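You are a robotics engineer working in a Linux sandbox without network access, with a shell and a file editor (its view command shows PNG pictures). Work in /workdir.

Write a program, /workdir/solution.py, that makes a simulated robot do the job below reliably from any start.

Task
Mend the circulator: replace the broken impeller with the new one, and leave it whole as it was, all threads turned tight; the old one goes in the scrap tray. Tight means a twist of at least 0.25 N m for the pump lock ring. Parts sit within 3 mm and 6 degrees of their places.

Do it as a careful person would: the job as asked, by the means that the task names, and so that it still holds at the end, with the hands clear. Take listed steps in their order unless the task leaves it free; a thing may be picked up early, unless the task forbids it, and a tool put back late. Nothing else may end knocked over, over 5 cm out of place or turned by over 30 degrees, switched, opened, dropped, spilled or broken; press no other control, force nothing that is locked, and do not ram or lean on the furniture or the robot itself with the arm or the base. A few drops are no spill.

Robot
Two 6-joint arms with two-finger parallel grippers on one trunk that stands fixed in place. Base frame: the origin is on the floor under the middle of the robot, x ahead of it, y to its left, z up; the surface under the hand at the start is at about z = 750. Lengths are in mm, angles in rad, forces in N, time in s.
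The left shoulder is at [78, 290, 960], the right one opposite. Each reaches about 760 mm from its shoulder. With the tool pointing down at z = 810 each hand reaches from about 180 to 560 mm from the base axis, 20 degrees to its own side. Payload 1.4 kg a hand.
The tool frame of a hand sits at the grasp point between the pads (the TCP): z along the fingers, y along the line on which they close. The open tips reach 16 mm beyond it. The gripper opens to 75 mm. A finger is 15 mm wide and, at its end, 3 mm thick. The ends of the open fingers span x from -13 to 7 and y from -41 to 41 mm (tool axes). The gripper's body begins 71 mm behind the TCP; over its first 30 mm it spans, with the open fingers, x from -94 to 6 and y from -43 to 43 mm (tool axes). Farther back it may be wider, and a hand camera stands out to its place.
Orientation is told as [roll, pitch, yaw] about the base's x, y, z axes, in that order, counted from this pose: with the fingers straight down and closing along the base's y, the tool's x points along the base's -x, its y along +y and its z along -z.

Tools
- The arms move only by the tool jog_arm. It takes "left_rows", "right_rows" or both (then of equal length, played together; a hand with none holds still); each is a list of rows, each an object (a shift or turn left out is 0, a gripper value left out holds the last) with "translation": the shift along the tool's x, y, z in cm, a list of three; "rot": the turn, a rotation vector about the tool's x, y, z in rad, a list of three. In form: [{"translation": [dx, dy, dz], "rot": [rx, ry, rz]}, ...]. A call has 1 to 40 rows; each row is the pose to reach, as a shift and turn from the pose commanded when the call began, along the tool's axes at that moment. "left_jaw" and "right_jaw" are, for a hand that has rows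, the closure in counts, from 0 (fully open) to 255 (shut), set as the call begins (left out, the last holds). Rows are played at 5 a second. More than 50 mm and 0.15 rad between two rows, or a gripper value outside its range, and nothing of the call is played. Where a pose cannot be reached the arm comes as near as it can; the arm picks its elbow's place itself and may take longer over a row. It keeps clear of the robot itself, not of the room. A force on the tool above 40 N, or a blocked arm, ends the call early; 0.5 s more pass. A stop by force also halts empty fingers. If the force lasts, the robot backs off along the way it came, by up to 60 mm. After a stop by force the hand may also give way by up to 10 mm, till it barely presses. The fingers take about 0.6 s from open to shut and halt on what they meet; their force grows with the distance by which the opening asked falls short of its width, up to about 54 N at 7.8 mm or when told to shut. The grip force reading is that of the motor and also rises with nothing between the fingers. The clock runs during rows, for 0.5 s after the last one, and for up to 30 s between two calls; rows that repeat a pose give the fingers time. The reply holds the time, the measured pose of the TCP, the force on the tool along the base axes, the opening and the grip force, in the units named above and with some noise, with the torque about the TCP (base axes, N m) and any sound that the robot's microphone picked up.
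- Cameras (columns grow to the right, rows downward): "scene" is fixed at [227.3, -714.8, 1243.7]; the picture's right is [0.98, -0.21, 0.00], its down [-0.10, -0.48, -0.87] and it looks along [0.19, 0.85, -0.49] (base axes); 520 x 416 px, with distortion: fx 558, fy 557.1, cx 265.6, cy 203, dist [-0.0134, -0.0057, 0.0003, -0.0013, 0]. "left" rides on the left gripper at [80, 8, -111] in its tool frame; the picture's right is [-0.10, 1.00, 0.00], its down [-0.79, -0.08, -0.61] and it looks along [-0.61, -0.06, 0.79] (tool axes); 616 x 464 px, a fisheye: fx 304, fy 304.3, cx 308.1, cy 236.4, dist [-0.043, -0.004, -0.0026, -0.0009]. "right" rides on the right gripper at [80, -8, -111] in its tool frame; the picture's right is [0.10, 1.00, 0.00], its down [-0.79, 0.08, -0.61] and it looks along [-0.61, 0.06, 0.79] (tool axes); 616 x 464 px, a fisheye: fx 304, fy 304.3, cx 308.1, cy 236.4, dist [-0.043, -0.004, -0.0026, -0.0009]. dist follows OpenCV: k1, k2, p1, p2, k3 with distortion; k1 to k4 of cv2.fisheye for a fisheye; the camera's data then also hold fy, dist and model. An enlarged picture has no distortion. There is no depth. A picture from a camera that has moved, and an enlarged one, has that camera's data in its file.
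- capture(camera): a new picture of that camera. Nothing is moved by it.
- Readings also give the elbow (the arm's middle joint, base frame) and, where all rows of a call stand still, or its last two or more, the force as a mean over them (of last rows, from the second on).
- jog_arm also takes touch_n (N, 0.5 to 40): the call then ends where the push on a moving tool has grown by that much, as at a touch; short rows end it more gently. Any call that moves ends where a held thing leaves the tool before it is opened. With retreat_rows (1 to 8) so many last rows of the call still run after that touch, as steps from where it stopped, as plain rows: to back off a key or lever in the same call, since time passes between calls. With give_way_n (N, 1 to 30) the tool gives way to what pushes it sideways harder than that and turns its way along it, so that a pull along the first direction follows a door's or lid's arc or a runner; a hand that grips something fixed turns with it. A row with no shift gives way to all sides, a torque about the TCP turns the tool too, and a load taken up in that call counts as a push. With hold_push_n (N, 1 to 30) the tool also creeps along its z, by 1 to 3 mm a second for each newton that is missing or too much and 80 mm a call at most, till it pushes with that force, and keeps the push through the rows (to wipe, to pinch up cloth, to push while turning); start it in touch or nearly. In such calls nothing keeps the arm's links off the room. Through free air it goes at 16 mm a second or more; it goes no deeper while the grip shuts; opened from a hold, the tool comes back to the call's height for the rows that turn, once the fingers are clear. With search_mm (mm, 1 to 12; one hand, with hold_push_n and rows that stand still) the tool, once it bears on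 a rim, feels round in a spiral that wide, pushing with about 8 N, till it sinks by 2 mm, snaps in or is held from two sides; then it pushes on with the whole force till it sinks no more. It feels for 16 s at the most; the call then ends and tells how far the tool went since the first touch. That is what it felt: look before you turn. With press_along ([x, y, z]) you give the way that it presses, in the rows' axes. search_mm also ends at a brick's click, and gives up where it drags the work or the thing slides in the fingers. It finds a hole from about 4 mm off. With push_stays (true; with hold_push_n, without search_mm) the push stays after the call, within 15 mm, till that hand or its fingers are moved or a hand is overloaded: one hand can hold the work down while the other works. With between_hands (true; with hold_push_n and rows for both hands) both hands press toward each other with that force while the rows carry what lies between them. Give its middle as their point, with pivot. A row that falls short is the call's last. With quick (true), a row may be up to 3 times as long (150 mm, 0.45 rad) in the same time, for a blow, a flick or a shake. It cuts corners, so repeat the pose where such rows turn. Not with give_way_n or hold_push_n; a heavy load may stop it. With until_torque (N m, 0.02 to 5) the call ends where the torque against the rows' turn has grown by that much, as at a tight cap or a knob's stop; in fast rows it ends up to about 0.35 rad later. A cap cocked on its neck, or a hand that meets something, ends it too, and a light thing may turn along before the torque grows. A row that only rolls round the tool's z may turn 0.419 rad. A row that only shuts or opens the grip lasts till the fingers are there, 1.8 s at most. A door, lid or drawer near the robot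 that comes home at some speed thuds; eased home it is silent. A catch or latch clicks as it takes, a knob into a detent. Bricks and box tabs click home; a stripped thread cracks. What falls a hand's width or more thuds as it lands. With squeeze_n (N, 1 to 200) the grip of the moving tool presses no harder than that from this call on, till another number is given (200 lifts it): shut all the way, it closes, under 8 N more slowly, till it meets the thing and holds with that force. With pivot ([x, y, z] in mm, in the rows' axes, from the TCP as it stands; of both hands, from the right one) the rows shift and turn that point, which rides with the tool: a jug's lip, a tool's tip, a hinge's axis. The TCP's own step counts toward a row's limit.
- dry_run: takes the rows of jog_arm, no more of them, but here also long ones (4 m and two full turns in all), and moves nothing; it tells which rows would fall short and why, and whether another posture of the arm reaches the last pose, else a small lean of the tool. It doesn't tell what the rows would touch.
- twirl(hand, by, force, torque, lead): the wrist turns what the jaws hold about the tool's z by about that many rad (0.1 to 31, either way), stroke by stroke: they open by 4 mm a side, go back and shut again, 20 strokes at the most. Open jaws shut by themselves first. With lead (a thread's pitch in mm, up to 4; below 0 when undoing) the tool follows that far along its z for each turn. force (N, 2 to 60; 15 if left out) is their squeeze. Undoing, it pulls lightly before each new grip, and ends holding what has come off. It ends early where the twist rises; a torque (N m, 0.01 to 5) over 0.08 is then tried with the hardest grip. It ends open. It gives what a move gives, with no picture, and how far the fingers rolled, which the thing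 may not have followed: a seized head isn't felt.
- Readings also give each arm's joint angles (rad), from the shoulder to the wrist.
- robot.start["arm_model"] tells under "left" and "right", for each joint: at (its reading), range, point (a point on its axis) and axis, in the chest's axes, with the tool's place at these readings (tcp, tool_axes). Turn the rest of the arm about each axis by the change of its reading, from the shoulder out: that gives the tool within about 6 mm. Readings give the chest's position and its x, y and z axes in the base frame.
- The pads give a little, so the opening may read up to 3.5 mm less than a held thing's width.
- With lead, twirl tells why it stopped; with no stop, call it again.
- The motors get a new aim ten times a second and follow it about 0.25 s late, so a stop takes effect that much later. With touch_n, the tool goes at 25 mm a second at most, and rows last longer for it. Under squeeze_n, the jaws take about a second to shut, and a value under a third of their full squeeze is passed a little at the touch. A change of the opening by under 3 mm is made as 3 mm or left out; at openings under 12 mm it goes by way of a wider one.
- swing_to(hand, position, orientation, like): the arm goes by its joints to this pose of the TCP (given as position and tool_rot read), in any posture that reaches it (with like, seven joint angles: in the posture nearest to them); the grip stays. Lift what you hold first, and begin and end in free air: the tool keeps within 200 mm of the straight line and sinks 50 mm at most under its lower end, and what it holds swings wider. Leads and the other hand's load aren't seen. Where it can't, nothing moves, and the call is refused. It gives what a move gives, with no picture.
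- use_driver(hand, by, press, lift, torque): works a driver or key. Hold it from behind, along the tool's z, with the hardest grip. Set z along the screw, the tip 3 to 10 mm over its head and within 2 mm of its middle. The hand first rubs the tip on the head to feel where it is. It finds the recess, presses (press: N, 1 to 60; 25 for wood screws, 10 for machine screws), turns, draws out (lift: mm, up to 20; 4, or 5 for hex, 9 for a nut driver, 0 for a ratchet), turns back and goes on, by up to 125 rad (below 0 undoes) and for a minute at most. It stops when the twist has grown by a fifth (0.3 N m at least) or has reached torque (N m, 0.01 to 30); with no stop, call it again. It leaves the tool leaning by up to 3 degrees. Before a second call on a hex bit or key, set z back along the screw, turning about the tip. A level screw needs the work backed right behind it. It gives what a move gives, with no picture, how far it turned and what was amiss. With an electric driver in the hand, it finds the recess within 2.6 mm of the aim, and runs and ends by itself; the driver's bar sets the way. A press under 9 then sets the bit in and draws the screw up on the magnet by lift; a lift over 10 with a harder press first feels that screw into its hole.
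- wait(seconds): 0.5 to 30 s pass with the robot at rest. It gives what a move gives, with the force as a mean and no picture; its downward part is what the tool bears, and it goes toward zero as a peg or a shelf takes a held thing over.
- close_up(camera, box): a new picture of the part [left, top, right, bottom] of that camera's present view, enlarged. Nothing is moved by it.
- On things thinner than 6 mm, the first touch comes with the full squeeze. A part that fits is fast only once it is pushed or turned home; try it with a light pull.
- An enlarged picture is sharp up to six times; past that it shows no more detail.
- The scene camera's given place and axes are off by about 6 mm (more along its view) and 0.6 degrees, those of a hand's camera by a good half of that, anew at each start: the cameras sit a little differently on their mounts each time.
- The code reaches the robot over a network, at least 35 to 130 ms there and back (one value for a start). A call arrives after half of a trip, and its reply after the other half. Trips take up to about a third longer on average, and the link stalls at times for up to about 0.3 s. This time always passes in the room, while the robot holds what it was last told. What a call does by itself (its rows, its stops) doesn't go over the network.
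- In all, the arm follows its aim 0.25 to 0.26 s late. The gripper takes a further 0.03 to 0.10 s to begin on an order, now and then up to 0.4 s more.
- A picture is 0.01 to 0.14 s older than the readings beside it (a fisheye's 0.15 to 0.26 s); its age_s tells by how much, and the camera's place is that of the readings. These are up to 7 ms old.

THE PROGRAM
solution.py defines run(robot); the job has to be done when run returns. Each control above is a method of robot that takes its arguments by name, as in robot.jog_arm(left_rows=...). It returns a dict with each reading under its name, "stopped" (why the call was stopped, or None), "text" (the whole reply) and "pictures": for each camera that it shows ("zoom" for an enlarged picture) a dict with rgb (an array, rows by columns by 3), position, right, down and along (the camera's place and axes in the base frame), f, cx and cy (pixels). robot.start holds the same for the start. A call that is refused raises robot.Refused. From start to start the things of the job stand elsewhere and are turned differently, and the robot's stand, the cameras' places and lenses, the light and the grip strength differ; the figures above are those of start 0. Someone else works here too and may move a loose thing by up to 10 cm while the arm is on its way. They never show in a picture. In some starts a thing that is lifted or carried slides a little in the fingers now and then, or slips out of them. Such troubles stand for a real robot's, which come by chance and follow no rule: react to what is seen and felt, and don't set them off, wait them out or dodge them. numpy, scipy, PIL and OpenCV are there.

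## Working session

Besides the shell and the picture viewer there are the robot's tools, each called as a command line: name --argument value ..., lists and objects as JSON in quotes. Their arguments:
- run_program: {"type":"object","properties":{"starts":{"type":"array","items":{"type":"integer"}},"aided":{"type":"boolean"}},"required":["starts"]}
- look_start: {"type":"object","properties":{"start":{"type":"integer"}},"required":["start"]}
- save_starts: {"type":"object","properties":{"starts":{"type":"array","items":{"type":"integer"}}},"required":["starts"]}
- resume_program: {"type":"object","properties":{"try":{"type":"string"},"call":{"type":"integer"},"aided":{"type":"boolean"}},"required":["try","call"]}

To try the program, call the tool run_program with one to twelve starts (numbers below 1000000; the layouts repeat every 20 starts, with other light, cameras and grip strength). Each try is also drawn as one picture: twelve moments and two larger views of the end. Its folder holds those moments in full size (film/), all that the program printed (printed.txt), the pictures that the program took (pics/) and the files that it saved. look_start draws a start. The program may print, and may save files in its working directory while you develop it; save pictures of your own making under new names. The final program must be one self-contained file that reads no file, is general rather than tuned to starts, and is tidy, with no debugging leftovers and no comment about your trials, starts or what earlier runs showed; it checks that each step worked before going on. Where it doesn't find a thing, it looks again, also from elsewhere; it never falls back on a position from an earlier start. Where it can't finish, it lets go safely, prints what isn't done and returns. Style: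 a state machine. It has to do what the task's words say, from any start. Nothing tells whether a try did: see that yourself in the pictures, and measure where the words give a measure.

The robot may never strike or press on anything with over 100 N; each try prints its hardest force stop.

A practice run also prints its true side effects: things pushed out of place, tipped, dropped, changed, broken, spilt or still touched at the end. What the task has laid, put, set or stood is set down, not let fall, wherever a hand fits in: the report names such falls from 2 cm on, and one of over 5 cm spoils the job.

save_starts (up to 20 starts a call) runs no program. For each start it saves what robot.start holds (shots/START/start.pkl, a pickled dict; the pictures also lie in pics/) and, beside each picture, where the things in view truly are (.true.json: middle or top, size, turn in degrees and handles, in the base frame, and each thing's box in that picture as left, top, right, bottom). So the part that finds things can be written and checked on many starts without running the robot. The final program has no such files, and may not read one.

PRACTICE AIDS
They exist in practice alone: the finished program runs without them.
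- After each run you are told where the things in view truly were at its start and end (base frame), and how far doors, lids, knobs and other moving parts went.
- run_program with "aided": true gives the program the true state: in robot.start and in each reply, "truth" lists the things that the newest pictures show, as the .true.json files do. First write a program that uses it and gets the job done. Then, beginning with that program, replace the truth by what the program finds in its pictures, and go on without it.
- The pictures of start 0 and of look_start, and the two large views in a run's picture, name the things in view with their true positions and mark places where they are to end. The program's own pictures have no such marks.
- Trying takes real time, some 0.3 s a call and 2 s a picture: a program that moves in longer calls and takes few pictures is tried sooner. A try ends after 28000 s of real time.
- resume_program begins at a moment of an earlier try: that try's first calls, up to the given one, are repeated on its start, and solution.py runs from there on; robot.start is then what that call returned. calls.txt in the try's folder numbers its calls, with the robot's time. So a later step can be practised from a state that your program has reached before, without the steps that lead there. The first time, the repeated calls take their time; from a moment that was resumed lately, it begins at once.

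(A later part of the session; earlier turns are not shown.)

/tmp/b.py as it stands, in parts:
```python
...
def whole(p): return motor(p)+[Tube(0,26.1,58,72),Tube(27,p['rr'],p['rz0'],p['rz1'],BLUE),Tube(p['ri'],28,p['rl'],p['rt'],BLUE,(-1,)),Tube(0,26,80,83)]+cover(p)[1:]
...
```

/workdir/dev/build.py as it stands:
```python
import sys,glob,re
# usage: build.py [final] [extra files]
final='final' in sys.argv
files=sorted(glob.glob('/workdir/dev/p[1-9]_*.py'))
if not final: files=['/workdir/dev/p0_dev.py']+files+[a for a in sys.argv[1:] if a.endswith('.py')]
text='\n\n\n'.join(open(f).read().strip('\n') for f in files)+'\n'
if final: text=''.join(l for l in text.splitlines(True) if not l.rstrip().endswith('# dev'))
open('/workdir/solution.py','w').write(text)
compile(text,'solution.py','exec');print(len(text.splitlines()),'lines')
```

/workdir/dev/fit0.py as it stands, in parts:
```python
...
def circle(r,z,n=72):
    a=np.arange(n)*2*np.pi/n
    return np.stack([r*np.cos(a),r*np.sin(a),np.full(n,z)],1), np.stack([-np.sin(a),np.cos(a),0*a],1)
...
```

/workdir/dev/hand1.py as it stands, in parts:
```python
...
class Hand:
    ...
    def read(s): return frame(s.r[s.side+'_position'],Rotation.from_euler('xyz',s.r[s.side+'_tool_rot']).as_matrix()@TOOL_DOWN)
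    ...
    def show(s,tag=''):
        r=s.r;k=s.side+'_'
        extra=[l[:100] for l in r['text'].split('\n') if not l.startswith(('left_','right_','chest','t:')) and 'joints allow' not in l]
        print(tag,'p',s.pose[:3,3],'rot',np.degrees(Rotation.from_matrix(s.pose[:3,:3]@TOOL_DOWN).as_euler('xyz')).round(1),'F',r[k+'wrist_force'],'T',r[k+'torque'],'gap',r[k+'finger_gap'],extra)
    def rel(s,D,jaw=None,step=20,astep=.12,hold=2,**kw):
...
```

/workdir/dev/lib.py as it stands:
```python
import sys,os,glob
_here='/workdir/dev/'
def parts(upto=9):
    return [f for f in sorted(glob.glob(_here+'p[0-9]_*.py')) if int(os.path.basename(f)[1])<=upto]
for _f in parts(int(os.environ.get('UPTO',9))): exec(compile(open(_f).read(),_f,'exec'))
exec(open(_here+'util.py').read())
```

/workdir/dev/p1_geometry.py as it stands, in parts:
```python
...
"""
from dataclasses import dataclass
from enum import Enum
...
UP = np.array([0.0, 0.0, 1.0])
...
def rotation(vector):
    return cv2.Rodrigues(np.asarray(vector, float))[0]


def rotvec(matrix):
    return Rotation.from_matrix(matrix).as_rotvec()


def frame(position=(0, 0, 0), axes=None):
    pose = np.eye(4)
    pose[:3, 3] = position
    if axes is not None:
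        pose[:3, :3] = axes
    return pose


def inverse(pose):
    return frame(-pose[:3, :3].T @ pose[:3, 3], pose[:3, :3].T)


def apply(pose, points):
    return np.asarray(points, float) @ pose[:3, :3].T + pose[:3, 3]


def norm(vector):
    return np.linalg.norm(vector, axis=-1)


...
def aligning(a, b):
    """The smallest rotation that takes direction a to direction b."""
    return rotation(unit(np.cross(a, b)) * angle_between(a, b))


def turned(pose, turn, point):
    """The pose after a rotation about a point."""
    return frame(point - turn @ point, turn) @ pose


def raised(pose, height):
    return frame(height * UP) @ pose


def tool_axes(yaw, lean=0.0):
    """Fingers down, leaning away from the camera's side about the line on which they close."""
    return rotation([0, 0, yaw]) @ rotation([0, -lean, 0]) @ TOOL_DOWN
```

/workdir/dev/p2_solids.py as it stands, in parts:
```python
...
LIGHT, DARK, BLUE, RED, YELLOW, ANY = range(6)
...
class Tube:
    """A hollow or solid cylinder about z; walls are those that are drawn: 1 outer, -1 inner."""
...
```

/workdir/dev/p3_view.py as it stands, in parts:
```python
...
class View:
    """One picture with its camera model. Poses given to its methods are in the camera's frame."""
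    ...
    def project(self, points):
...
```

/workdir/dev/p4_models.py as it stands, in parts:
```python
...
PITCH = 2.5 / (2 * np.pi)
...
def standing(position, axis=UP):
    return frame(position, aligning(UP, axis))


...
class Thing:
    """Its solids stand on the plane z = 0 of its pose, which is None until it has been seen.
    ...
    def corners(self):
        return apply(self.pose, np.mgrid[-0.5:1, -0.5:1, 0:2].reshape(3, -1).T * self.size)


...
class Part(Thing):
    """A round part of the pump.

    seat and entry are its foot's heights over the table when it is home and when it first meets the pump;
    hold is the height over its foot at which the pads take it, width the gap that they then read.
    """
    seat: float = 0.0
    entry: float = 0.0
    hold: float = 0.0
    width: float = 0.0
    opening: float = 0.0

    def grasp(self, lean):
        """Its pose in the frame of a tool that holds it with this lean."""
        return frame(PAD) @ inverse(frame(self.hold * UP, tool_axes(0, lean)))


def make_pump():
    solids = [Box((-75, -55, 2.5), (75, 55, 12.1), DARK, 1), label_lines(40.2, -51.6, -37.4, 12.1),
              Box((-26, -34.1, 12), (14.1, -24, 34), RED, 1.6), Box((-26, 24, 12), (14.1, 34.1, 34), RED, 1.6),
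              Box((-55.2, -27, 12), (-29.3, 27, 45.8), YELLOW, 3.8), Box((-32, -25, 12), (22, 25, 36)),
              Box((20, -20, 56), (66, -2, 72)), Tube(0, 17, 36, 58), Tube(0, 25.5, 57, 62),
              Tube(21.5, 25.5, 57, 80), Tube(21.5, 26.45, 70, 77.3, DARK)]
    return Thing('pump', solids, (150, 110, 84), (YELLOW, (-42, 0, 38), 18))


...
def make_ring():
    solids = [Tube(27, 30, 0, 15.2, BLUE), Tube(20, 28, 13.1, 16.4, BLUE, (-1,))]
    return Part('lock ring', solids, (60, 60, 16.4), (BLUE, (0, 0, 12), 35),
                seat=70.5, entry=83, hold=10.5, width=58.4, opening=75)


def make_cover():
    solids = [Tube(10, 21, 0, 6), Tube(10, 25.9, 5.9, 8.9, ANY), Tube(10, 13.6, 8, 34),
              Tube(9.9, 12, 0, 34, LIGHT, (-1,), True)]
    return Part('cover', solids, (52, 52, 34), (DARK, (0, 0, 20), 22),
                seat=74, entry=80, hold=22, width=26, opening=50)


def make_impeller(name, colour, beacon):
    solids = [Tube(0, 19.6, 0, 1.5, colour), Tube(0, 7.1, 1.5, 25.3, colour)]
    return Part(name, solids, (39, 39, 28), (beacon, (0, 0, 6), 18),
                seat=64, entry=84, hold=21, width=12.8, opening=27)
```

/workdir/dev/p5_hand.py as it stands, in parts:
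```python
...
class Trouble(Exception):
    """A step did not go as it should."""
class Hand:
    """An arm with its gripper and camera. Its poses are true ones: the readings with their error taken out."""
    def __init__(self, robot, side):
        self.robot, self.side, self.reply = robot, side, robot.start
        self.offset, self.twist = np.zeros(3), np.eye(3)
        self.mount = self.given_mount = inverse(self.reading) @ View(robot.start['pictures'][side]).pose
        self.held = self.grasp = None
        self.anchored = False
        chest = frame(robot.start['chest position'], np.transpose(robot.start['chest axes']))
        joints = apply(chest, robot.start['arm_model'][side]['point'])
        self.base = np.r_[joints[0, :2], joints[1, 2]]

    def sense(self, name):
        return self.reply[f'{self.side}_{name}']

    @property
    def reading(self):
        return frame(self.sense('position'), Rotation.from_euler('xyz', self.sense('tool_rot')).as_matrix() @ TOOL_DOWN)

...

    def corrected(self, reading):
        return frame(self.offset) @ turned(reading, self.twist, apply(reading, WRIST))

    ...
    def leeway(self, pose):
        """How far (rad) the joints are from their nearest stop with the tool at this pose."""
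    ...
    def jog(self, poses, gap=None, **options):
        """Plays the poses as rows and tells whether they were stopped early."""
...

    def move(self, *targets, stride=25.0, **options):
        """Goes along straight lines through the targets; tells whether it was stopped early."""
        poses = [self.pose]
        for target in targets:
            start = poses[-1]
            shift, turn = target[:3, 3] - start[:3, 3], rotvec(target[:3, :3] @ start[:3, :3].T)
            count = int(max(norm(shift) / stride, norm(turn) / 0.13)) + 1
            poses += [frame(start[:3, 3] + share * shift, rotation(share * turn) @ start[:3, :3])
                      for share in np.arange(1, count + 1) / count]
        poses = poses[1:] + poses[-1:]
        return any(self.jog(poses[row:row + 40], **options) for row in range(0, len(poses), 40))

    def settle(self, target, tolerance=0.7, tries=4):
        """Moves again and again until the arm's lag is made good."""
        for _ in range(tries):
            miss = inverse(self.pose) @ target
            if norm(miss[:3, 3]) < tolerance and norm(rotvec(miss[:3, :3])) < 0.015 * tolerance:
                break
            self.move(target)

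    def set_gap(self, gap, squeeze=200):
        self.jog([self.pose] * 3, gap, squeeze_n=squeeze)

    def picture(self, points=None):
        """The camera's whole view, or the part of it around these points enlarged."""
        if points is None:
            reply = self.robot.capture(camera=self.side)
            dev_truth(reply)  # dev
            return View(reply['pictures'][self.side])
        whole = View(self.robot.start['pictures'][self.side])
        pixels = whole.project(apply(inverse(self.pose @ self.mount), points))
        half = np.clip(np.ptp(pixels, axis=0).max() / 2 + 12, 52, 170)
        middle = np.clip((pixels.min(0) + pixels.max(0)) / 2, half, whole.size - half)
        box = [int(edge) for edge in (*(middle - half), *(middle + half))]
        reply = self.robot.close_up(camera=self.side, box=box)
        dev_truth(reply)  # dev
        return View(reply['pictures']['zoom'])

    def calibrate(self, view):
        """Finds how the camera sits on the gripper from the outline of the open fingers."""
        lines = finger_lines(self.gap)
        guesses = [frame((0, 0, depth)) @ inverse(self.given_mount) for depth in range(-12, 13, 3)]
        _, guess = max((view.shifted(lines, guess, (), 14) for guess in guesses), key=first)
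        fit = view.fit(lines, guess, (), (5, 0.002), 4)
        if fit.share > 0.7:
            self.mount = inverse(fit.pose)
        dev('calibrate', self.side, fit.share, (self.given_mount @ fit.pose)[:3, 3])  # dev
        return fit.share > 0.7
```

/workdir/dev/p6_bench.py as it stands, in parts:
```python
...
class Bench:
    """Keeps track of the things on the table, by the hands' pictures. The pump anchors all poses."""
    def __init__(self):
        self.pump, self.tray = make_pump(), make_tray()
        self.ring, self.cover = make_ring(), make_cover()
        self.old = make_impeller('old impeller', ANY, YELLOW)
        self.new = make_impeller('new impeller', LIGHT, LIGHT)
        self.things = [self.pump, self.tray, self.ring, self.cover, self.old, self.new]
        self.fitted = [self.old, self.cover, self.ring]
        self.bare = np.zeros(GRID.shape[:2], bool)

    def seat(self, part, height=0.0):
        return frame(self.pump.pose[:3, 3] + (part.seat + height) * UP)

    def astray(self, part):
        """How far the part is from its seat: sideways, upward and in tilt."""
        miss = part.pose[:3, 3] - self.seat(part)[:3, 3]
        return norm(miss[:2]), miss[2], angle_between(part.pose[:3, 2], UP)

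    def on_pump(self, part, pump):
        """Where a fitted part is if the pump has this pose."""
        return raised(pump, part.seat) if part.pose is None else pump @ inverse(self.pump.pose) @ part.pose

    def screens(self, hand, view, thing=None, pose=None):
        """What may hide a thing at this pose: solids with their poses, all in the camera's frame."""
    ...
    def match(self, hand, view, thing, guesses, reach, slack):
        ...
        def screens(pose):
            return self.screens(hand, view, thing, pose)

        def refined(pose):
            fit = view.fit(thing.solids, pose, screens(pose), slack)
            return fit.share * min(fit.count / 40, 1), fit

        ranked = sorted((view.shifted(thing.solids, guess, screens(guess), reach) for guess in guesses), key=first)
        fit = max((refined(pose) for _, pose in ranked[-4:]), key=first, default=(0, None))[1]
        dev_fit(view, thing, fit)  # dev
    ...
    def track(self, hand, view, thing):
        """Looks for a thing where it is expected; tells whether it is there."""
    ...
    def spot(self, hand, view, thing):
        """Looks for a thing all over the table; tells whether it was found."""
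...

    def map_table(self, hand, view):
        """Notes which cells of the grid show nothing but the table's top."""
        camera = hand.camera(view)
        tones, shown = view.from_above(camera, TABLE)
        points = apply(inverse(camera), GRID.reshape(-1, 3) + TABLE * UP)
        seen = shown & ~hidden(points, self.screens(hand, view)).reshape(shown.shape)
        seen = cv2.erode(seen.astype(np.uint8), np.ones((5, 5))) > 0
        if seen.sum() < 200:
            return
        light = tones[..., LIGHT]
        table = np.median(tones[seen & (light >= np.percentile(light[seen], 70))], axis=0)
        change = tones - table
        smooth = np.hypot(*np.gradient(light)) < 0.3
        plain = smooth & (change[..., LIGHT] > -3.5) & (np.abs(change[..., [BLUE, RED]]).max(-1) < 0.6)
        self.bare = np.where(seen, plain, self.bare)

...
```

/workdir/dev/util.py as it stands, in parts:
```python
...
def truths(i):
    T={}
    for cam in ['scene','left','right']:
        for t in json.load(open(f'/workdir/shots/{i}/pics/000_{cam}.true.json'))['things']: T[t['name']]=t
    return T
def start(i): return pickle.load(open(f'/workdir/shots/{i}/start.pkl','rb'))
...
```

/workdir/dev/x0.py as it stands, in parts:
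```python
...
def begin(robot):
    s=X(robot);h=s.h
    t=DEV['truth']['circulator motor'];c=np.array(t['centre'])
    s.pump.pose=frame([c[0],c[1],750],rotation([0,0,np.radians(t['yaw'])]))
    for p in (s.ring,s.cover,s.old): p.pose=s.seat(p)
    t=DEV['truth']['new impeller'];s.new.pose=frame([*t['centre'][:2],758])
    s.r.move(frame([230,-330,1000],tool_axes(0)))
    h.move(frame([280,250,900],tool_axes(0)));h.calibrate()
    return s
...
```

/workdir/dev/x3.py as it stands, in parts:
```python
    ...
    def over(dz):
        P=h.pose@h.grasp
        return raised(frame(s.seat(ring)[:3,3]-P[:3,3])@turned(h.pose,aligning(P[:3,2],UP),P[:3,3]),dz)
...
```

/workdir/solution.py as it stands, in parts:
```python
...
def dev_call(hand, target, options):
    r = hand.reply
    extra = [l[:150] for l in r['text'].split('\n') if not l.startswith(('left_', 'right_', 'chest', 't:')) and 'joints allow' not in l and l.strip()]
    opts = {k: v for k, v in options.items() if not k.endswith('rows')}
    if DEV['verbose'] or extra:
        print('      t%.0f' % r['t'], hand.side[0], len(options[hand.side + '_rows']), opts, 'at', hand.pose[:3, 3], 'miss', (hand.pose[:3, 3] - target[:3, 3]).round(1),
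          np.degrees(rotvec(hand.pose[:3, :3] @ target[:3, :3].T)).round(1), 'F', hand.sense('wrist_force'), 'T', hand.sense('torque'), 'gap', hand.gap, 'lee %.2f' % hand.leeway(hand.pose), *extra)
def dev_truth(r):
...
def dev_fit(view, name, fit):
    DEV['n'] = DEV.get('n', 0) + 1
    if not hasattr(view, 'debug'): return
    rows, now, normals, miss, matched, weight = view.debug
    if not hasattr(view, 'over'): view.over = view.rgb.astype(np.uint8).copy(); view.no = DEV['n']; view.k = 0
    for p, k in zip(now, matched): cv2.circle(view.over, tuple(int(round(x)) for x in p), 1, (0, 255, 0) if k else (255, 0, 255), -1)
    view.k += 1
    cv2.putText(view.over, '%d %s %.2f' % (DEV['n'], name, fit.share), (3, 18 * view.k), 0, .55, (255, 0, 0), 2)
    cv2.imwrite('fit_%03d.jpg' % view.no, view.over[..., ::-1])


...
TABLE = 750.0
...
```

```bash
cd /workdir; cat > dev/p0_dev.py <<'EOF'
import numpy as np, pickle
np.set_printoptions(precision=2, suppress=True, linewidth=200)
DEV = dict(calls=0, truth={}, fits=[], verbose=True, log=None)
def dev_print(*a):
    if DEV['log'] is None: DEV['log'] = open('log.txt', 'w')
    print(*a, file=DEV['log'], flush=True)
def dev(*a):
    dev_print('  ', *[round(float(x), 2) if isinstance(x, (float, np.floating)) else x for x in a])
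def dev_call(hand, target, options):
    DEV['calls'] += 1
    r = hand.reply
    extra = [l[:200] for l in r['text'].split('\n') if not l.startswith(('left_', 'right_', 'chest', 't:')) and 'joints allow' not in l and l.strip()]
    opts = {k: v for k, v in options.items() if not k.endswith('rows')}
    if DEV['verbose'] or extra:
        dev_print('      #%d t%.0f' % (DEV['calls'], r['t']), hand.side[0], len(options[hand.side + '_rows']), opts or '', 'at', hand.pose[:3, 3].round(1), 'miss', (hand.pose[:3, 3] - target[:3, 3]).round(1),
          np.degrees(rotvec(hand.pose[:3, :3] @ target[:3, :3].T)).round(1), 'F', hand.sense('wrist_force'), 'T', hand.sense('torque'), 'gap', hand.gap, 'lee %.2f' % hand.leeway(hand.pose), *extra)
def dev_truth(r):
    DEV['calls'] += 1
    for t in r.get('truth', []): DEV['truth'][t['name']] = t
def dev_show():
    if DEV['truth']: dev_print('      truth', [(n.split()[-2 if 'impeller' in n else -1], t['centre'], t['yaw'], t['tilt']) for n, t in DEV['truth'].items() if n.startswith(('pump', 'new', 'broken', 'circulator m', 'scrap t'))])
def dev_fit(view, thing, fit):
    DEV['n'] = DEV.get('n', 0) + 1
    if not hasattr(view, 'over'): view.over = view.rgb.astype(np.uint8).copy(); view.no = DEV['n']; view.k = 0
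    view.k += 1
    if fit is None or not hasattr(fit, 'debug'):
        dev('fit', DEV['n'], thing.name, 'none'); share = 0
    else:
        rows, now, normals, miss, matched, weight = fit.debug; share = fit.share
        for p, k in zip(now, matched): cv2.circle(view.over, tuple(int(round(x)) for x in p), 0 if view.fisheye else 1, (0, 255, 0) if k else (255, 0, 255), -1)
        dev('fit', DEV['n'], '(%03d)' % view.no, thing.name, fit.share, fit.count)
    cv2.putText(view.over, '%d %s %.2f' % (DEV['n'], thing.name, share), (3, 18 * view.k), 0, .55, (255, 0, 0), 2)
    if DEV.get('save', True): cv2.imwrite('fit_%03d.jpg' % view.no, view.over[..., ::-1])
def dev_state(job, state):
    dev_print('==', state.name, job.part and job.part.name, 'call', DEV['calls'], 't%.0f' % max(h.reply['t'] for h in job.hands))
    keep = [(h.robot, h.reply, h.lens) for h in job.hands]
    for h in job.hands: h.robot = h.lens = None; h.reply = {k: v for k, v in h.reply.items() if k.startswith(('left_', 'right_')) or k == 't'}
    try:
        b = job.bench
        d = dict(state=state.name, part=job.part and job.part.name, hand=job.hand.side, lean=job.lean, tight=b.tight, bare=np.packbits(b.bare), calls=DEV['calls'],
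                 poses=[t.pose for t in b.things], fitted=[p.name for p in b.fitted],
                 hands=[dict(offset=h.offset, twist=h.twist, mount=h.mount, given_mount=h.given_mount, held=h.held and h.held.name, grasp=h.grasp, anchored=h.anchored, calibrated=h.calibrated, base=h.base) for h in job.hands])
        pickle.dump(d, open('state_%03d.pkl' % DEV['calls'], 'wb'))
    finally:
        for h, k in zip(job.hands, keep): h.robot, h.reply, h.lens = k
EOF
cat > dev/p7_planner.py <<'EOF'
# ---------------------------------------------------------------- how to hold and where to put

LEANS = (0.1, 0.2, 0.3, 0.4, 0.5)
YAWS = np.linspace(-1.3, 1.3, 27)
HULL = np.array([(x, y, -71) for x in (-94, -45, 6) for y in (-43, 0, 43)]
                + [(x, y, -90) for x in (55, 105) for y in (-25, 25)])
EASY = 0.3


def tool_for(place, yaw, grasp):
    """The tool's pose at which a part with this pose in the tool's frame stands at a place."""
    axes = aligning(tool_axes(yaw) @ grasp[:3, 2], UP) @ tool_axes(yaw)
    return place @ frame(-axes @ grasp[:3, 3], axes)


class Planner:
    """Chooses hands, postures and parking places."""

    def __init__(self, bench, hands):
        self.bench, self.hands = bench, hands

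    def aloft(self, pose):
        """The pose raised to where the hand and its load pass over everything."""
        return raised(pose, max(0, self.bench.top() + 50 - pose[2, 3]))

    def ease(self, hand, place, grasp):
        """For each yaw, the margin to the joints' stops (rad), the pump and the resting hand (dm)."""
        margins = []
        for yaw in YAWS:
            pose = tool_for(place, yaw, grasp)
            hull = apply(pose, HULL) - self.bench.pump.pose[:3, 3]
            to_pump = np.maximum(norm(hull[:, :2]) - 70, hull[:, 2] - 110).min()
            to_hand = min(norm((pose - other.rest)[:2, 3]) for other in self.hands if other is not hand) - 150
            margins.append(min(hand.leeway(pose), hand.leeway(self.aloft(pose)), to_pump / 100, to_hand / 100, EASY))
        return np.array(margins)

    def yaw(self, hand, place, grasp):
        return YAWS[np.argmax(self.ease(hand, place, grasp) - 0.1 * np.abs(YAWS))]

    def sweep(self, hand, place, grasp):
        """The ends of the widest turn that the hand can make about a place."""
        margins = self.ease(hand, place, grasp)
        free = margins >= min(0.15, margins.max() - 0.05)
        runs = np.cumsum(~free)
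        turn = YAWS[free & (runs == np.bincount(runs[free]).argmax())]
        return turn[0], turn[-1]

    def grip(self, part, places, preferred):
        """The hand and the lean that suit all the places best."""
        def merit(option):
            hand, lean = option
            grasp = part.grasp(lean)
            margin = min(self.ease(hand, place, grasp).max() for place in places)
            turn = np.ptp(self.sweep(hand, self.bench.seat(part), grasp)) if part is self.bench.ring else 0
            return margin + 0.1 * turn - 0.2 * abs(lean - 0.2) + 0.04 * (hand is preferred)

        return max(((hand, lean) for hand in self.hands for lean in LEANS), key=merit)

    def parking(self, hand):
        """A bare place on the near side of the table for what the hand holds."""
        room = self.bench.room(hand.held)[::4, ::4]
        places = GRID[::4, ::4] + TABLE * UP
        away = places - self.bench.pump.pose[:3, 3]
        merits = np.minimum(room, 65) / 100 - norm(away) / 1500
        merits[(room < hand.held.opening / 2 + 8) | (away[..., 0] > 40)] = -np.inf
        cells = [cell for cell in np.argsort(-merits, axis=None)[:80] if np.isfinite(merits.flat[cell])]
        options = [(self.ease(hand, place, hand.grasp).max(), merits.flat[cell], place)
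                   for cell in cells for place in [frame(places.reshape(-1, 3)[cell])]]
        options = [(2 * margin + merit, place) for margin, merit, place in options if margin > 0.08]
        if not options:
            raise Trouble(f'there is no room to park the {hand.held.name}')
        return max(options, key=first)[1]
EOF
python3 - <<'EOF'
import re
p='/workdir/dev/p5_hand.py';s=open(p).read()
s=s.replace("""        self.mount = self.given_mount = inverse(self.reading) @ View(robot.start['pictures'][side]).pose
        self.held = self.grasp = None
        self.anchored = False
""","""        self.lens = View(robot.start['pictures'][side])
        self.mount = self.given_mount = inverse(self.reading) @ self.lens.pose
        self.held = self.grasp = None
        self.anchored = self.calibrated = False
""")
s=s.replace("""        self.base = np.r_[joints[0, :2], joints[1, 2]]
""","""        self.base = np.r_[joints[0, :2], joints[1, 2]]
        self.rest = self.posture(250, 330, 980, 0, 0.1)

    def posture(self, x, y, z, yaw, lean):
        \"\"\"A pose given for the left hand, mirrored for the right one.\"\"\"
        side = np.sign(self.base[1])
        return frame((x, side * y, z), tool_axes(side * yaw, lean))
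""")
s=s.replace("""        whole = View(self.robot.start['pictures'][self.side])
        pixels = whole.project(""","""        pixels = self.lens.project(""").replace("whole.size","self.lens.size")
s=s.replace("""        if fit.share > 0.7:
            self.mount = inverse(fit.pose)
""","""        if fit.share > 0.7:
            self.mount, self.calibrated = inverse(fit.pose), True
""").replace("""  # dev
        return fit.share > 0.7
""","  # dev\n")
open(p,'w').write(s)
p='/workdir/dev/p6_bench.py';s=open(p).read()
s=s.replace("""    def on_pump(self""","""    def top(self):
        return TABLE + max([self.pump.size[2]] + [part.seat + part.size[2] for part in self.fitted])

    def on_pump(self""")
s=s.replace("""            fit = view.fit(thing.solids, pose, screens(pose), slack)
            return fit.share * min(fit.count / 40, 1), fit
""","""            fit = view.fit(thing.solids, pose, screens(pose), slack)
            if 0.4 < fit.share < 0.85:
                fit = view.fit(thing.solids, fit.pose, screens(fit.pose), slack)
            return fit.share * min(fit.count / 40, 1), fit
""")
open(p,'w').write(s)
p='/workdir/dev/p4_models.py';s=open(p).read()
s=s.replace("Tube(21.5, 26.45, 70, 77.3, DARK)","Tube(21.5, 26.45, 70, 77.3, DARK)")
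open(p,'w').write(s)
EOF
cat > /tmp/t5.py <<'EOF'
exec(open('/workdir/dev/lib.py').read())
import time,types
for st in range(20):
    robot=types.SimpleNamespace(start=start(st));B=Bench();T=truths(st)
    H=[Hand(robot,'left'),Hand(robot,'right')];P=Planner(B,H)
    c=T['circulator motor'];B.pump.pose=frame([*c['centre'][:2],750],rotation([0,0,np.radians(c['yaw'])]))
    tray=frame([*T['scrap tray']['centre'][:2],754]);new=frame([*T['new impeller']['centre'][:2],758])
    t0=time.time()
    out=[]
    h,l=P.grip(B.ring,[B.seat(B.ring)],H[0]);out.append('ring %s %.1f sweep %.1f %.1f'%(h.side[0],l,*P.sweep(h,B.seat(B.ring),B.ring.grasp(l))))
    B.fitted.pop()
    for part,places in ((B.cover,[B.seat(B.cover)]),(B.old,[B.seat(B.old),tray]),(B.new,[new,B.seat(B.new)])):
        h,l=P.grip(part,places,h);g=part.grasp(l)
        out.append('%s %s %.1f '%(part.name[:5],h.side[0],l)+' '.join('(%.2f@%.1f)'%(P.ease(h,p,g).max(),P.yaw(h,p,g)) for p in places))
        if B.fitted: B.fitted.pop()
    print(st,c['centre'][:2],' | '.join(out),'%.1fs'%(time.time()-t0))
EOF
python3 /tmp/t5.py
```

```text
0 [446.0, -18.0] ring r 0.3 sweep -0.7 1.3 | cover r 0.3 (0.30@0.0) | old i r 0.3 (0.30@0.0) (0.30@0.0) | new i l 0.3 (0.30@0.0) (0.30@-0.1) 1.3s
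1 [476.0, 117.0] ring l 0.2 sweep -1.3 1.3 | cover l 0.2 (0.30@0.0) | old i l 0.4 (0.30@0.0) (0.30@-0.2) | new i l 0.2 (0.30@0.0) (0.30@0.0) 1.2s
2 [453.0, -13.0] ring l 0.4 sweep -1.3 0.5 | cover l 0.4 (0.30@0.0) | old i r 0.3 (0.30@0.0) (0.30@0.0) | new i l 0.3 (0.30@0.0) (0.29@-0.1) 1.2s
3 [415.0, -14.0] ring r 0.2 sweep -1.0 1.3 | cover r 0.2 (0.30@0.0) | old i r 0.2 (0.30@0.0) (0.30@0.0) | new i l 0.2 (0.30@0.0) (0.30@0.0) 1.2s
4 [373.0, 4.0] ring l 0.2 sweep -1.3 1.1 | cover l 0.2 (0.30@0.0) | old i r 0.2 (0.30@0.0) (0.30@0.0) | new i l 0.2 (0.30@0.0) (0.30@0.0) 1.3s
5 [486.0, 34.0] ring l 0.4 sweep -1.3 0.6 | cover l 0.4 (0.30@0.0) | old i l 0.5 (0.30@0.0) (0.26@-0.7) | new i l 0.3 (0.30@0.0) (0.29@0.0) 1.0s
6 [424.0, -1.0] ring l 0.3 sweep -1.3 0.7 | cover l 0.3 (0.30@0.0) | old i r 0.2 (0.30@0.0) (0.30@0.0) | new i l 0.2 (0.30@0.0) (0.30@0.0) 1.1s
7 [387.0, 99.0] ring l 0.2 sweep -1.3 1.3 | cover l 0.2 (0.30@0.0) | old i l 0.4 (0.30@0.0) (0.30@-0.3) | new i l 0.2 (0.30@0.0) (0.30@0.0) 1.1s
8 [393.0, 3.0] ring l 0.2 sweep -1.3 1.1 | cover l 0.2 (0.30@0.0) | old i r 0.2 (0.30@0.0) (0.30@0.0) | new i l 0.2 (0.30@0.0) (0.30@0.0) 1.5s
9 [477.0, -56.0] ring r 0.3 sweep -0.8 1.3 | cover r 0.3 (0.30@0.0) | old i r 0.3 (0.30@0.0) (0.30@0.0) | new i r 0.5 (0.26@0.7) (0.30@0.0) 1.5s
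10 [358.0, 92.0] ring l 0.2 sweep -1.3 1.3 | cover l 0.2 (0.30@0.0) | old i l 0.3 (0.30@0.0) (0.30@-0.3) | new i l 0.2 (0.30@0.0) (0.30@0.0) 1.6s
11 [416.0, 9.0] ring l 0.2 sweep -1.3 0.9 | cover l 0.2 (0.30@0.0) | old i r 0.2 (0.30@0.0) (0.30@0.0) | new i l 0.2 (0.30@0.0) (0.30@0.0) 1.5s
12 [355.0, 6.0] ring l 0.2 sweep -1.3 1.1 | cover l 0.2 (0.30@0.0) | old i r 0.2 (0.30@0.0) (0.30@0.0) | new i l 0.2 (0.30@0.0) (0.30@0.0) 1.5s
13 [437.0, 40.0] ring l 0.2 sweep -1.3 1.1 | cover l 0.2 (0.30@0.0) | old i r 0.4 (0.30@0.0) (0.30@0.0) | new i l 0.2 (0.30@0.0) (0.30@0.0) 1.2s
14 [451.0, 64.0] ring l 0.2 sweep -1.3 1.1 | cover l 0.2 (0.30@0.0) | old i r 0.5 (0.30@0.2) (0.30@0.0) | new i l 0.2 (0.30@-0.4) (0.30@0.0) 1.1s
15 [333.0, -15.0] ring l 0.2 sweep -1.3 1.0 | cover l 0.2 (0.30@0.0) | old i r 0.2 (0.30@0.0) (0.30@0.0) | new i l 0.2 (0.30@0.0) (0.30@0.0) 1.4s
16 [405.0, 20.0] ring l 0.2 sweep -1.3 1.2 | cover l 0.2 (0.30@0.0) | old i r 0.2 (0.30@0.0) (0.30@0.0) | new i l 0.2 (0.30@0.0) (0.30@0.0) 1.7s
17 [448.0, -42.0] ring r 0.2 sweep -0.9 1.3 | cover r 0.2 (0.29@0.0) | old i r 0.2 (0.30@0.0) (0.30@0.0) | new i l 0.4 (0.30@0.0) (0.30@-0.2) 1.6s
18 [384.0, 8.0] ring l 0.2 sweep -1.3 1.1 | cover l 0.2 (0.30@0.0) | old i r 0.2 (0.30@0.0) (0.30@0.0) | new i l 0.2 (0.30@0.0) (0.30@0.0) 1.6s
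19 [419.0, -45.0] ring r 0.2 sweep -1.3 1.3 | cover r 0.2 (0.30@0.0) | old i r 0.2 (0.30@0.0) (0.30@0.0) | new i l 0.3 (0.30@0.0) (0.30@-0.2) 1.7s
```

```bash
cd /workdir; cat > dev/p8_job.py <<'EOF'
# ---------------------------------------------------------------- the job

LOOKOUTS = ((300, 140, 1000, 0, 0.35), (260, 240, 960, 0.3, 0.3), (330, 50, 960, -0.3, 0.3), (210, 120, 960, 0, 0.1))
THREAD = 7.6
TIGHT = 0.55
State = Enum('State', 'SURVEY CHOOSE UNSCREW TAKE PARK SCRAP FIT SCREW_DOWN TIGHTEN INSPECT RECOVER DONE')


class Job:
    """A state machine. Each state's method does one step, checks it and returns the next state."""

    def __init__(self, robot):
        self.robot, self.bench = robot, Bench()
        self.hands = [Hand(robot, 'left'), Hand(robot, 'right')]
        self.planner = Planner(self.bench, self.hands)
        self.hand, self.part, self.lean = self.hands[0], None, LEANS[1]

    def run(self, state=State.SURVEY):
        visits = Counter()
        while state is not State.DONE:
            dev_state(self, state)  # dev
            visits[state] += 1
            if visits[state] > PATIENCE.get(state, 16):
                return self.give_up(f'{state.name} was tried too often')
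            try:
                state = getattr(self, state.name.lower())()
            except (Trouble, self.robot.Refused) as trouble:
                print(f'{state.name}: {trouble}')
                dev('TROUBLE', trouble)  # dev
                state = State.RECOVER
        print('The circulator has its new impeller and is tight; the old one is in the scrap tray.')

    # ---- states

    def survey(self):
        bench = self.bench
        for hand in reversed(self.hands):
            self.employ(hand)
            for view in self.lookouts():
                if not hand.calibrated:
                    hand.calibrate(view)
                if hand.calibrated and bench.spot(hand, view, bench.pump):
                    break
            else:
                raise Trouble(f'the {hand.side} camera does not show the pump and the fingers')
            for thing in (bench.tray, bench.new):
                if thing.pose is None:
                    bench.spot(hand, view, thing)
            bench.map_table(hand, hand.lens)
            bench.map_table(hand, view)
        return State.CHOOSE

    def choose(self):
        bench, held = self.bench, self.hand.held
        if held:
            return State.SCRAP if held is bench.old else State.FIT if held is bench.wanted() else State.PARK
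        if not bench.in_order():
            self.part = bench.fitted[-1]
            return State.UNSCREW if self.part is bench.ring else State.TAKE
        self.part = bench.wanted() if bench.scrapped() else bench.old
        if self.part:
            return State.TAKE
        return State.INSPECT if bench.tight else State.SCREW_DOWN

    def unscrew(self):
        bench, ring = self.bench, self.bench.ring
        bench.tight = False
        self.visit(ring, [bench.seat(ring)])
        low, high = self.planner.sweep(self.hand, bench.seat(ring), ring.grasp(self.lean))
        self.come_down(ring, low)
        for _ in range(int(30 / (high - low))):
            height = bench.astray(ring)[1]
            self.grip(ring)
            self.turn(high - low)
            if height + (high - low) * PITCH > THREAD + 0.3 and self.lift():
                return State.CHOOSE
            self.swing_back(low)
        raise Trouble('the lock ring does not come off')

    def take(self):
        bench, part = self.bench, self.part
        if part not in bench.fitted:
            self.locate(part)
        if part is bench.old:
            self.locate(bench.tray)
        yaw = self.visit(part, [part.pose, bench.tray.pose if part is bench.old else bench.seat(part)])
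        self.come_down(part, yaw)
        self.grip(part)
        if not self.lift():
            self.release()
            raise Trouble(f'the {part.name} is stuck')
        return State.CHOOSE

    def park(self):
        bench, hand = self.bench, self.hand
        for _ in range(4):
            place = self.planner.parking(hand)
            yaw = self.planner.yaw(hand, place, hand.grasp)
            self.travel(tool_for(place, yaw, hand.grasp))
            bench.map_table(hand, hand.picture())
            if bench.has_room(hand.held, place):
                self.set_down(place, yaw)
                return State.CHOOSE
        raise Trouble(f'no place is free for the {hand.held.name}')

    def scrap(self):
        bench, hand = self.bench, self.hand
        self.locate(bench.tray)
        yaw = self.planner.yaw(hand, bench.tray_floor(), hand.grasp)
        self.hover(bench.tray, lambda: tool_for(bench.tray_floor(), yaw, hand.grasp))
        self.set_down(bench.tray_floor(), yaw)
        return State.CHOOSE

    def fit(self):
        bench, hand, part = self.bench, self.hand, self.hand.held
        if part is bench.ring:
            low, yaw = self.planner.sweep(hand, bench.seat(part), hand.grasp)
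        else:
            yaw = self.planner.yaw(hand, bench.seat(part), hand.grasp)
        rest = THREAD if part is bench.ring else 0

        def aim(height=part.entry - part.seat):
            return tool_for(bench.seat(part, height), yaw, hand.grasp)

        self.hover(part, aim)
        self.line_up(part, aim)
        self.lower(aim(rest))
        self.look(part)
        if bench.astray(part)[1] > rest + 1.5:
            hand.jog([hand.pose] * 2, hold_push_n=12, search_mm=3)
            self.look(part)
        if bench.astray(part)[1] > rest + 1.5:
            raise Trouble(f'the {part.name} does not go home')
        if part is bench.ring:
            self.turn(low - yaw, until_torque=0.3)
        bench.fitted.append(part)
        self.release()
        self.withdraw(part)
        return State.CHOOSE

    def screw_down(self):
        bench, ring = self.bench, self.bench.ring
        self.visit(ring, [bench.seat(ring)])
        low, high = self.planner.sweep(self.hand, bench.seat(ring), ring.grasp(self.lean))
        self.come_down(ring, high)
        for _ in range(int(30 / (high - low))):
            near_seat = bench.astray(ring)[1] < (high - low) * PITCH + 0.6
            self.grip(ring)
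            if self.turn(low - high, 0.06 if near_seat else 0.14, until_torque=0.3):
                self.swing_back((low + high) / 2)
                return State.TIGHTEN
            self.swing_back(high)
        raise Trouble('the lock ring does not screw down')

    def tighten(self):
        bench, hand, ring = self.bench, self.hand, self.bench.ring
        if bench.astray(ring)[1] > 1.2:
            print('The lock ring binds above its seat.')
            return State.UNSCREW
        self.grip(ring)
        twists = [0.0]
        while twists[-1] < TIGHT and len(twists) < 20 and sum(twist > 0.35 for twist in twists) < 5:
            self.turn(-0.04, 0.02)
            twists.append(hand.sense('torque')[2])
        bench.tight = twists[-1] > 0.4
        dev('twists', twists)  # dev
        self.release()
        self.withdraw(ring)
        return State.CHOOSE

    def inspect(self):
        bench = self.bench
        self.look(bench.ring)
        self.look(bench.cover)
        bench.tight = abs(bench.astray(bench.ring)[1]) < 1.2
        self.locate(bench.old)
        self.visit(bench.old, [bench.old.pose])
        self.look(bench.tray)
        if not (bench.in_order() and bench.tight and bench.scrapped()):
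            return State.CHOOSE
        self.employ(None)
        return State.DONE

    def recover(self):
        hand = self.hand
        if hand.held and (hand.held in self.bench.fitted or not hand.holds()):
            self.release()
        if hand.anchored:
            hand.move(self.planner.aloft(hand.pose), stride=10)
        return State.CHOOSE if all(hand.anchored for hand in self.hands) else State.SURVEY

    def give_up(self, reason):
        print(f'Not finished, because {reason}: {self.bench.undone()}.')
        try:
            if self.hand.held:
                self.park()
            self.employ(None)
        except (Trouble, self.robot.Refused) as trouble:
            print(f'The hands are not clear: {trouble}.')

    # ---- finding

    def lookouts(self):
        """The hand's whole views from one lookout after the other."""
        for lookout in LOOKOUTS:
            self.travel(self.hand.posture(*lookout))
            yield self.hand.picture()

    def locate(self, thing):
        """Searches the table with either hand for a thing whose place is not known."""
        bench = self.bench
        if thing.pose is not None:
            return
        for hand in [self.hand] + [hand for hand in self.hands if hand is not self.hand and not self.hand.held]:
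            self.employ(hand)
            for view in self.lookouts():
                bench.find(hand, view, bench.pump)
                if bench.spot(hand, view, thing):
                    return
        raise Trouble(f'the {thing.name} is not to be found')

    def look(self, thing):
        """Takes a close look at a thing, and at the pump if that is near it."""
        bench, hand = self.bench, self.hand
        if hand.held:
            hand.held.pose = hand.pose @ hand.grasp
        things = [bench.pump, thing] if norm((thing.pose - bench.pump.pose)[:2, 3]) < 90 else [thing]
        view = hand.picture(np.vstack([each.corners() for each in things]))
        missed = [each for each in things if not bench.track(hand, view, each)]
        if missed:
            view = hand.picture()
            missed = [each for each in missed if not bench.find(hand, view, each)]
        dev('look', thing.name, 'from pump', (thing.pose - bench.pump.pose)[:3, 3], 'tilt', np.degrees(thing.pose[:2, 2]), 'in tool', (inverse(hand.pose) @ thing.pose)[:3, 3], 'error', hand.offset, np.degrees(rotvec(hand.twist))); dev_show()  # dev
        if missed:
            if missed[0] not in (bench.pump, hand.held, *bench.fitted):
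                missed[0].pose = None
            raise Trouble(f'the {missed[0].name} is not where it was')

    # ---- moving

    def employ(self, hand):
        """Sends the hand at work to rest, unless it is the one asked for."""
        if hand is not self.hand:
            self.travel(self.hand.rest)
            self.hand = hand or self.hand

    def move(self, *targets, **options):
        if self.hand.move(*targets, **options):
            raise Trouble(f'the {self.hand.side} hand was stopped: {self.hand.reply["stopped"]}')
        if self.hand.held and not self.hand.holds():
            raise Trouble(f'the {self.hand.held.name} has slipped')

    def travel(self, target):
        """Rises and crosses the table, to end above the target."""
        self.move(self.planner.aloft(self.hand.pose), self.planner.aloft(target))

    def hover(self, thing, aim):
        """Goes above aim(), until a look at the thing bears that place out."""
        for _ in range(3):
            self.travel(aim())
            self.look(thing)
            if norm((aim() - self.hand.pose)[:2, 3]) < 15:
                return
        raise Trouble(f'the hand does not get above the {thing.name}')

    def visit(self, part, places):
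        """Brings the hand that suits these places above the part and returns its yaw."""
        hand, self.lean = self.planner.grip(part, places, self.hand)
        self.employ(hand)
        yaw = self.planner.yaw(hand, part.pose, part.grasp(self.lean))
        dev('plan', hand.side, self.lean, yaw)  # dev
        if abs(hand.gap - part.opening) > 3:
            hand.set_gap(part.opening)
        self.hover(part, lambda: self.hold(part, yaw))
        return yaw

    def hold(self, part, yaw):
        return tool_for(part.pose, yaw, part.grasp(self.lean))

    def descend(self, part, aim, heights):
        """Sinks to these heights over aim(), with a look at the part from each."""
        for height in heights:
            self.move(raised(aim(), height + 4), stride=15)
            self.move(raised(aim(), height))
            self.look(part)
            if norm((aim() - self.hand.pose)[:2, 3]) > 12:
                raise Trouble(f'the {part.name} has moved')

    def come_down(self, part, yaw):
        """Brings the open fingers around the part."""
        self.travel(self.hold(part, yaw))
        self.descend(part, lambda: self.hold(part, yaw), (34, 16))
        for height in (9, 4, 0.5):
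            self.move(raised(self.hold(part, yaw), height))
        self.hand.settle(self.hold(part, yaw), 2.2)

    def line_up(self, part, aim):
        """Brings the held part to just above aim(), true to within a part of a millimetre."""
        self.descend(part, aim, (18, 9))
        for height in np.linspace(6, 2, 5):
            self.move(raised(aim(), height))
            if height < 5 and norm((aim() - self.hand.pose)[:2, 3]) < 0.6:
                self.look(part)
                if norm((aim() - self.hand.pose)[:2, 3]) < 0.8:
                    break

    def lower(self, target):
        """Sinks straight down until the load bears, at the target's height or near it."""
        hand = self.hand
        for _ in range(4):
            before = hand.pose
            hand.move(raised(before, min(target[2, 3] - before[2, 3], 0) - 10), stride=3, touch_n=4)
            if before[2, 3] - hand.pose[2, 3] < 1.5:
                break

    def set_down(self, place, yaw):
        hand, part = self.hand, self.hand.held
        self.move(raised(tool_for(place, yaw, hand.grasp), 20), stride=15)
        self.lower(tool_for(place, yaw, hand.grasp))
        if (hand.pose @ hand.grasp)[2, 3] > place[2, 3] + 12:
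            raise Trouble(f'something lies under the {part.name}')
        self.release()
        self.withdraw(part)

    def withdraw(self, part):
        self.move(raised(self.hand.pose, 30), self.planner.aloft(raised(self.hand.pose, 30)), stride=12)
        self.look(part)

    # ---- holding

    def grip(self, part):
        hand = self.hand
        hand.set_gap(0, part.squeeze)
        hand.held, hand.grasp = part, part.grasp(self.lean)
        if not hand.holds():
            self.release()
            raise Trouble(f'the fingers have missed the {part.name}')

    def release(self):
        hand, part = self.hand, self.hand.held
        part.pose = standing((hand.pose @ hand.grasp)[:3, 3])
        hand.set_gap(part.opening)
        hand.held = None

    def lift(self):
        """Draws the held part straight up; tells whether it has come."""
        bench, hand, part = self.bench, self.hand, self.hand.held
        if part in bench.fitted:
            start = hand.pose
            if hand.move(raised(start, 24), stride=3, touch_n=12) and hand.holds():
                hand.move(start)
                return False
            bench.fitted.remove(part)
        self.move(self.planner.aloft(raised(hand.pose, 10)), stride=12)
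        return True

    def turn(self, angle, step=0.14, lead=PITCH, **options):
        """Turns the hand about the pump's axis, following the thread; tells whether it was stopped."""
        start, count = self.hand.pose, int(abs(angle) / step) + 1
        return self.hand.play([raised(turned(start, rotation(part * UP), self.bench.pump.pose[:3, 3]), part * lead)
                               for part in angle * np.arange(1, count + 1) / count], **options)

    def swing_back(self, yaw):
        """Lets go of the ring and brings the open fingers around it at this yaw."""
        ring = self.bench.ring
        self.release()
        self.turn(rotvec(self.hold(ring, yaw)[:3, :3] @ self.hand.pose[:3, :3].T)[2], lead=0)
        self.look(ring)
        if norm((self.hold(ring, yaw) - self.hand.pose)[:3, 3]) > 12:
            raise Trouble('the lock ring has moved')
        self.hand.settle(self.hold(ring, yaw), 2.2)


PATIENCE = {State.CHOOSE: 60, State.SURVEY: 3}


def run(robot):
    Job(robot).run()
EOF
python3 - <<'EOF'
p='/workdir/dev/p1_geometry.py';s=open(p).read()
s=s.replace("from dataclasses import dataclass","from collections import Counter\nfrom dataclasses import dataclass")
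open(p,'w').write(s)
p='/workdir/dev/p5_hand.py';s=open(p).read()
s=s.replace("""        poses = poses[1:] + poses[-1:]
        return any(self.jog(poses[row:row + 40], **options) for row in range(0, len(poses), 40))
""","""        return self.play(poses[1:], **options)
""")
s=s.replace("""    def move(self, *targets""","""    def play(self, poses, **options):
        poses = poses + poses[-1:]
        return any(self.jog(poses[row:row + 40], **options) for row in range(0, len(poses), 40))

    def move(self, *targets""")
s=s.replace("""    def corrected(self""","""    def holds(self):
        return abs(self.gap - self.held.width) < 4

    def corrected(self""")
open(p,'w').write(s)
p='/workdir/dev/p4_models.py';s=open(p).read()
s=s.replace("    opening: float = 0.0\n","    opening: float = 0.0\n    squeeze: float = 0.0\n")
s=s.replace("hold=10.5, width=58.4, opening=75)","hold=11.5, width=58.4, opening=75, squeeze=200)").replace("width=26, opening=50)","width=26, opening=50, squeeze=35)").replace("width=12.8, opening=27)","width=12.8, opening=26, squeeze=35)")
s=s.replace("Thing('pump', solids, (150, 110, 84)","Thing('pump', solids, (150, 110, 84)")
open(p,'w').write(s)
p='/workdir/dev/p6_bench.py';s=open(p).read()
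s=s.replace("""        self.bare = np""","""        self.tight = True
        self.bare = np""",1)
s=s.replace("""    def top(self""","""    def in_order(self):
        \"\"\"Whether all that is on the pump belongs there, and sits as it should.\"\"\"
        for part, proper in zip(self.fitted, (self.new, self.cover, self.ring)):
            aside, above, tilt = self.astray(part)
            if part is not proper or aside > 2.5 or tilt > 0.07 or above > 2 + THREAD * (part is self.ring):
                return False
        return True

    def wanted(self):
        \"\"\"The part that goes on the pump next, if one does.\"\"\"
        return (self.new, self.cover, self.ring, None)[len(self.fitted)] if self.in_order() else None

    def scrapped(self):
        if self.old.pose is None or self.tray.pose is None:
            return False
        return (np.abs(apply(inverse(self.tray.pose), self.old.pose[:3, 3])) < (62, 47, 30)).all()

    def undone(self):
        faults = [f'the {part.name} is not fitted' for part in (self.new, self.cover, self.ring) if part not in self.fitted]
        faults += ['the lock ring is not tight'] * (not self.tight)
        faults += ['the old impeller is not in the scrap tray'] * (not self.scrapped())
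        return ', '.join(faults) or 'the work is not inspected'

    def tray_floor(self):
        return frame(apply(self.tray.pose, 4 * UP))

    def top(self""")
s=s.replace("""    def map_table(""","""    def find(self, hand, view, thing):
        return self.track(hand, view, thing) or thing is not hand.held and self.spot(hand, view, thing)

    def map_table(""")
s+='''
    def has_room(self, part, place):
        return self.room(part).flat[norm(GRID[..., :2] - place[:2, 3]).argmin()] >= part.opening / 2 + 8
'''
open(p,'w').write(s)
EOF
python3 dev/build.py
```

```text
1284 lines
```

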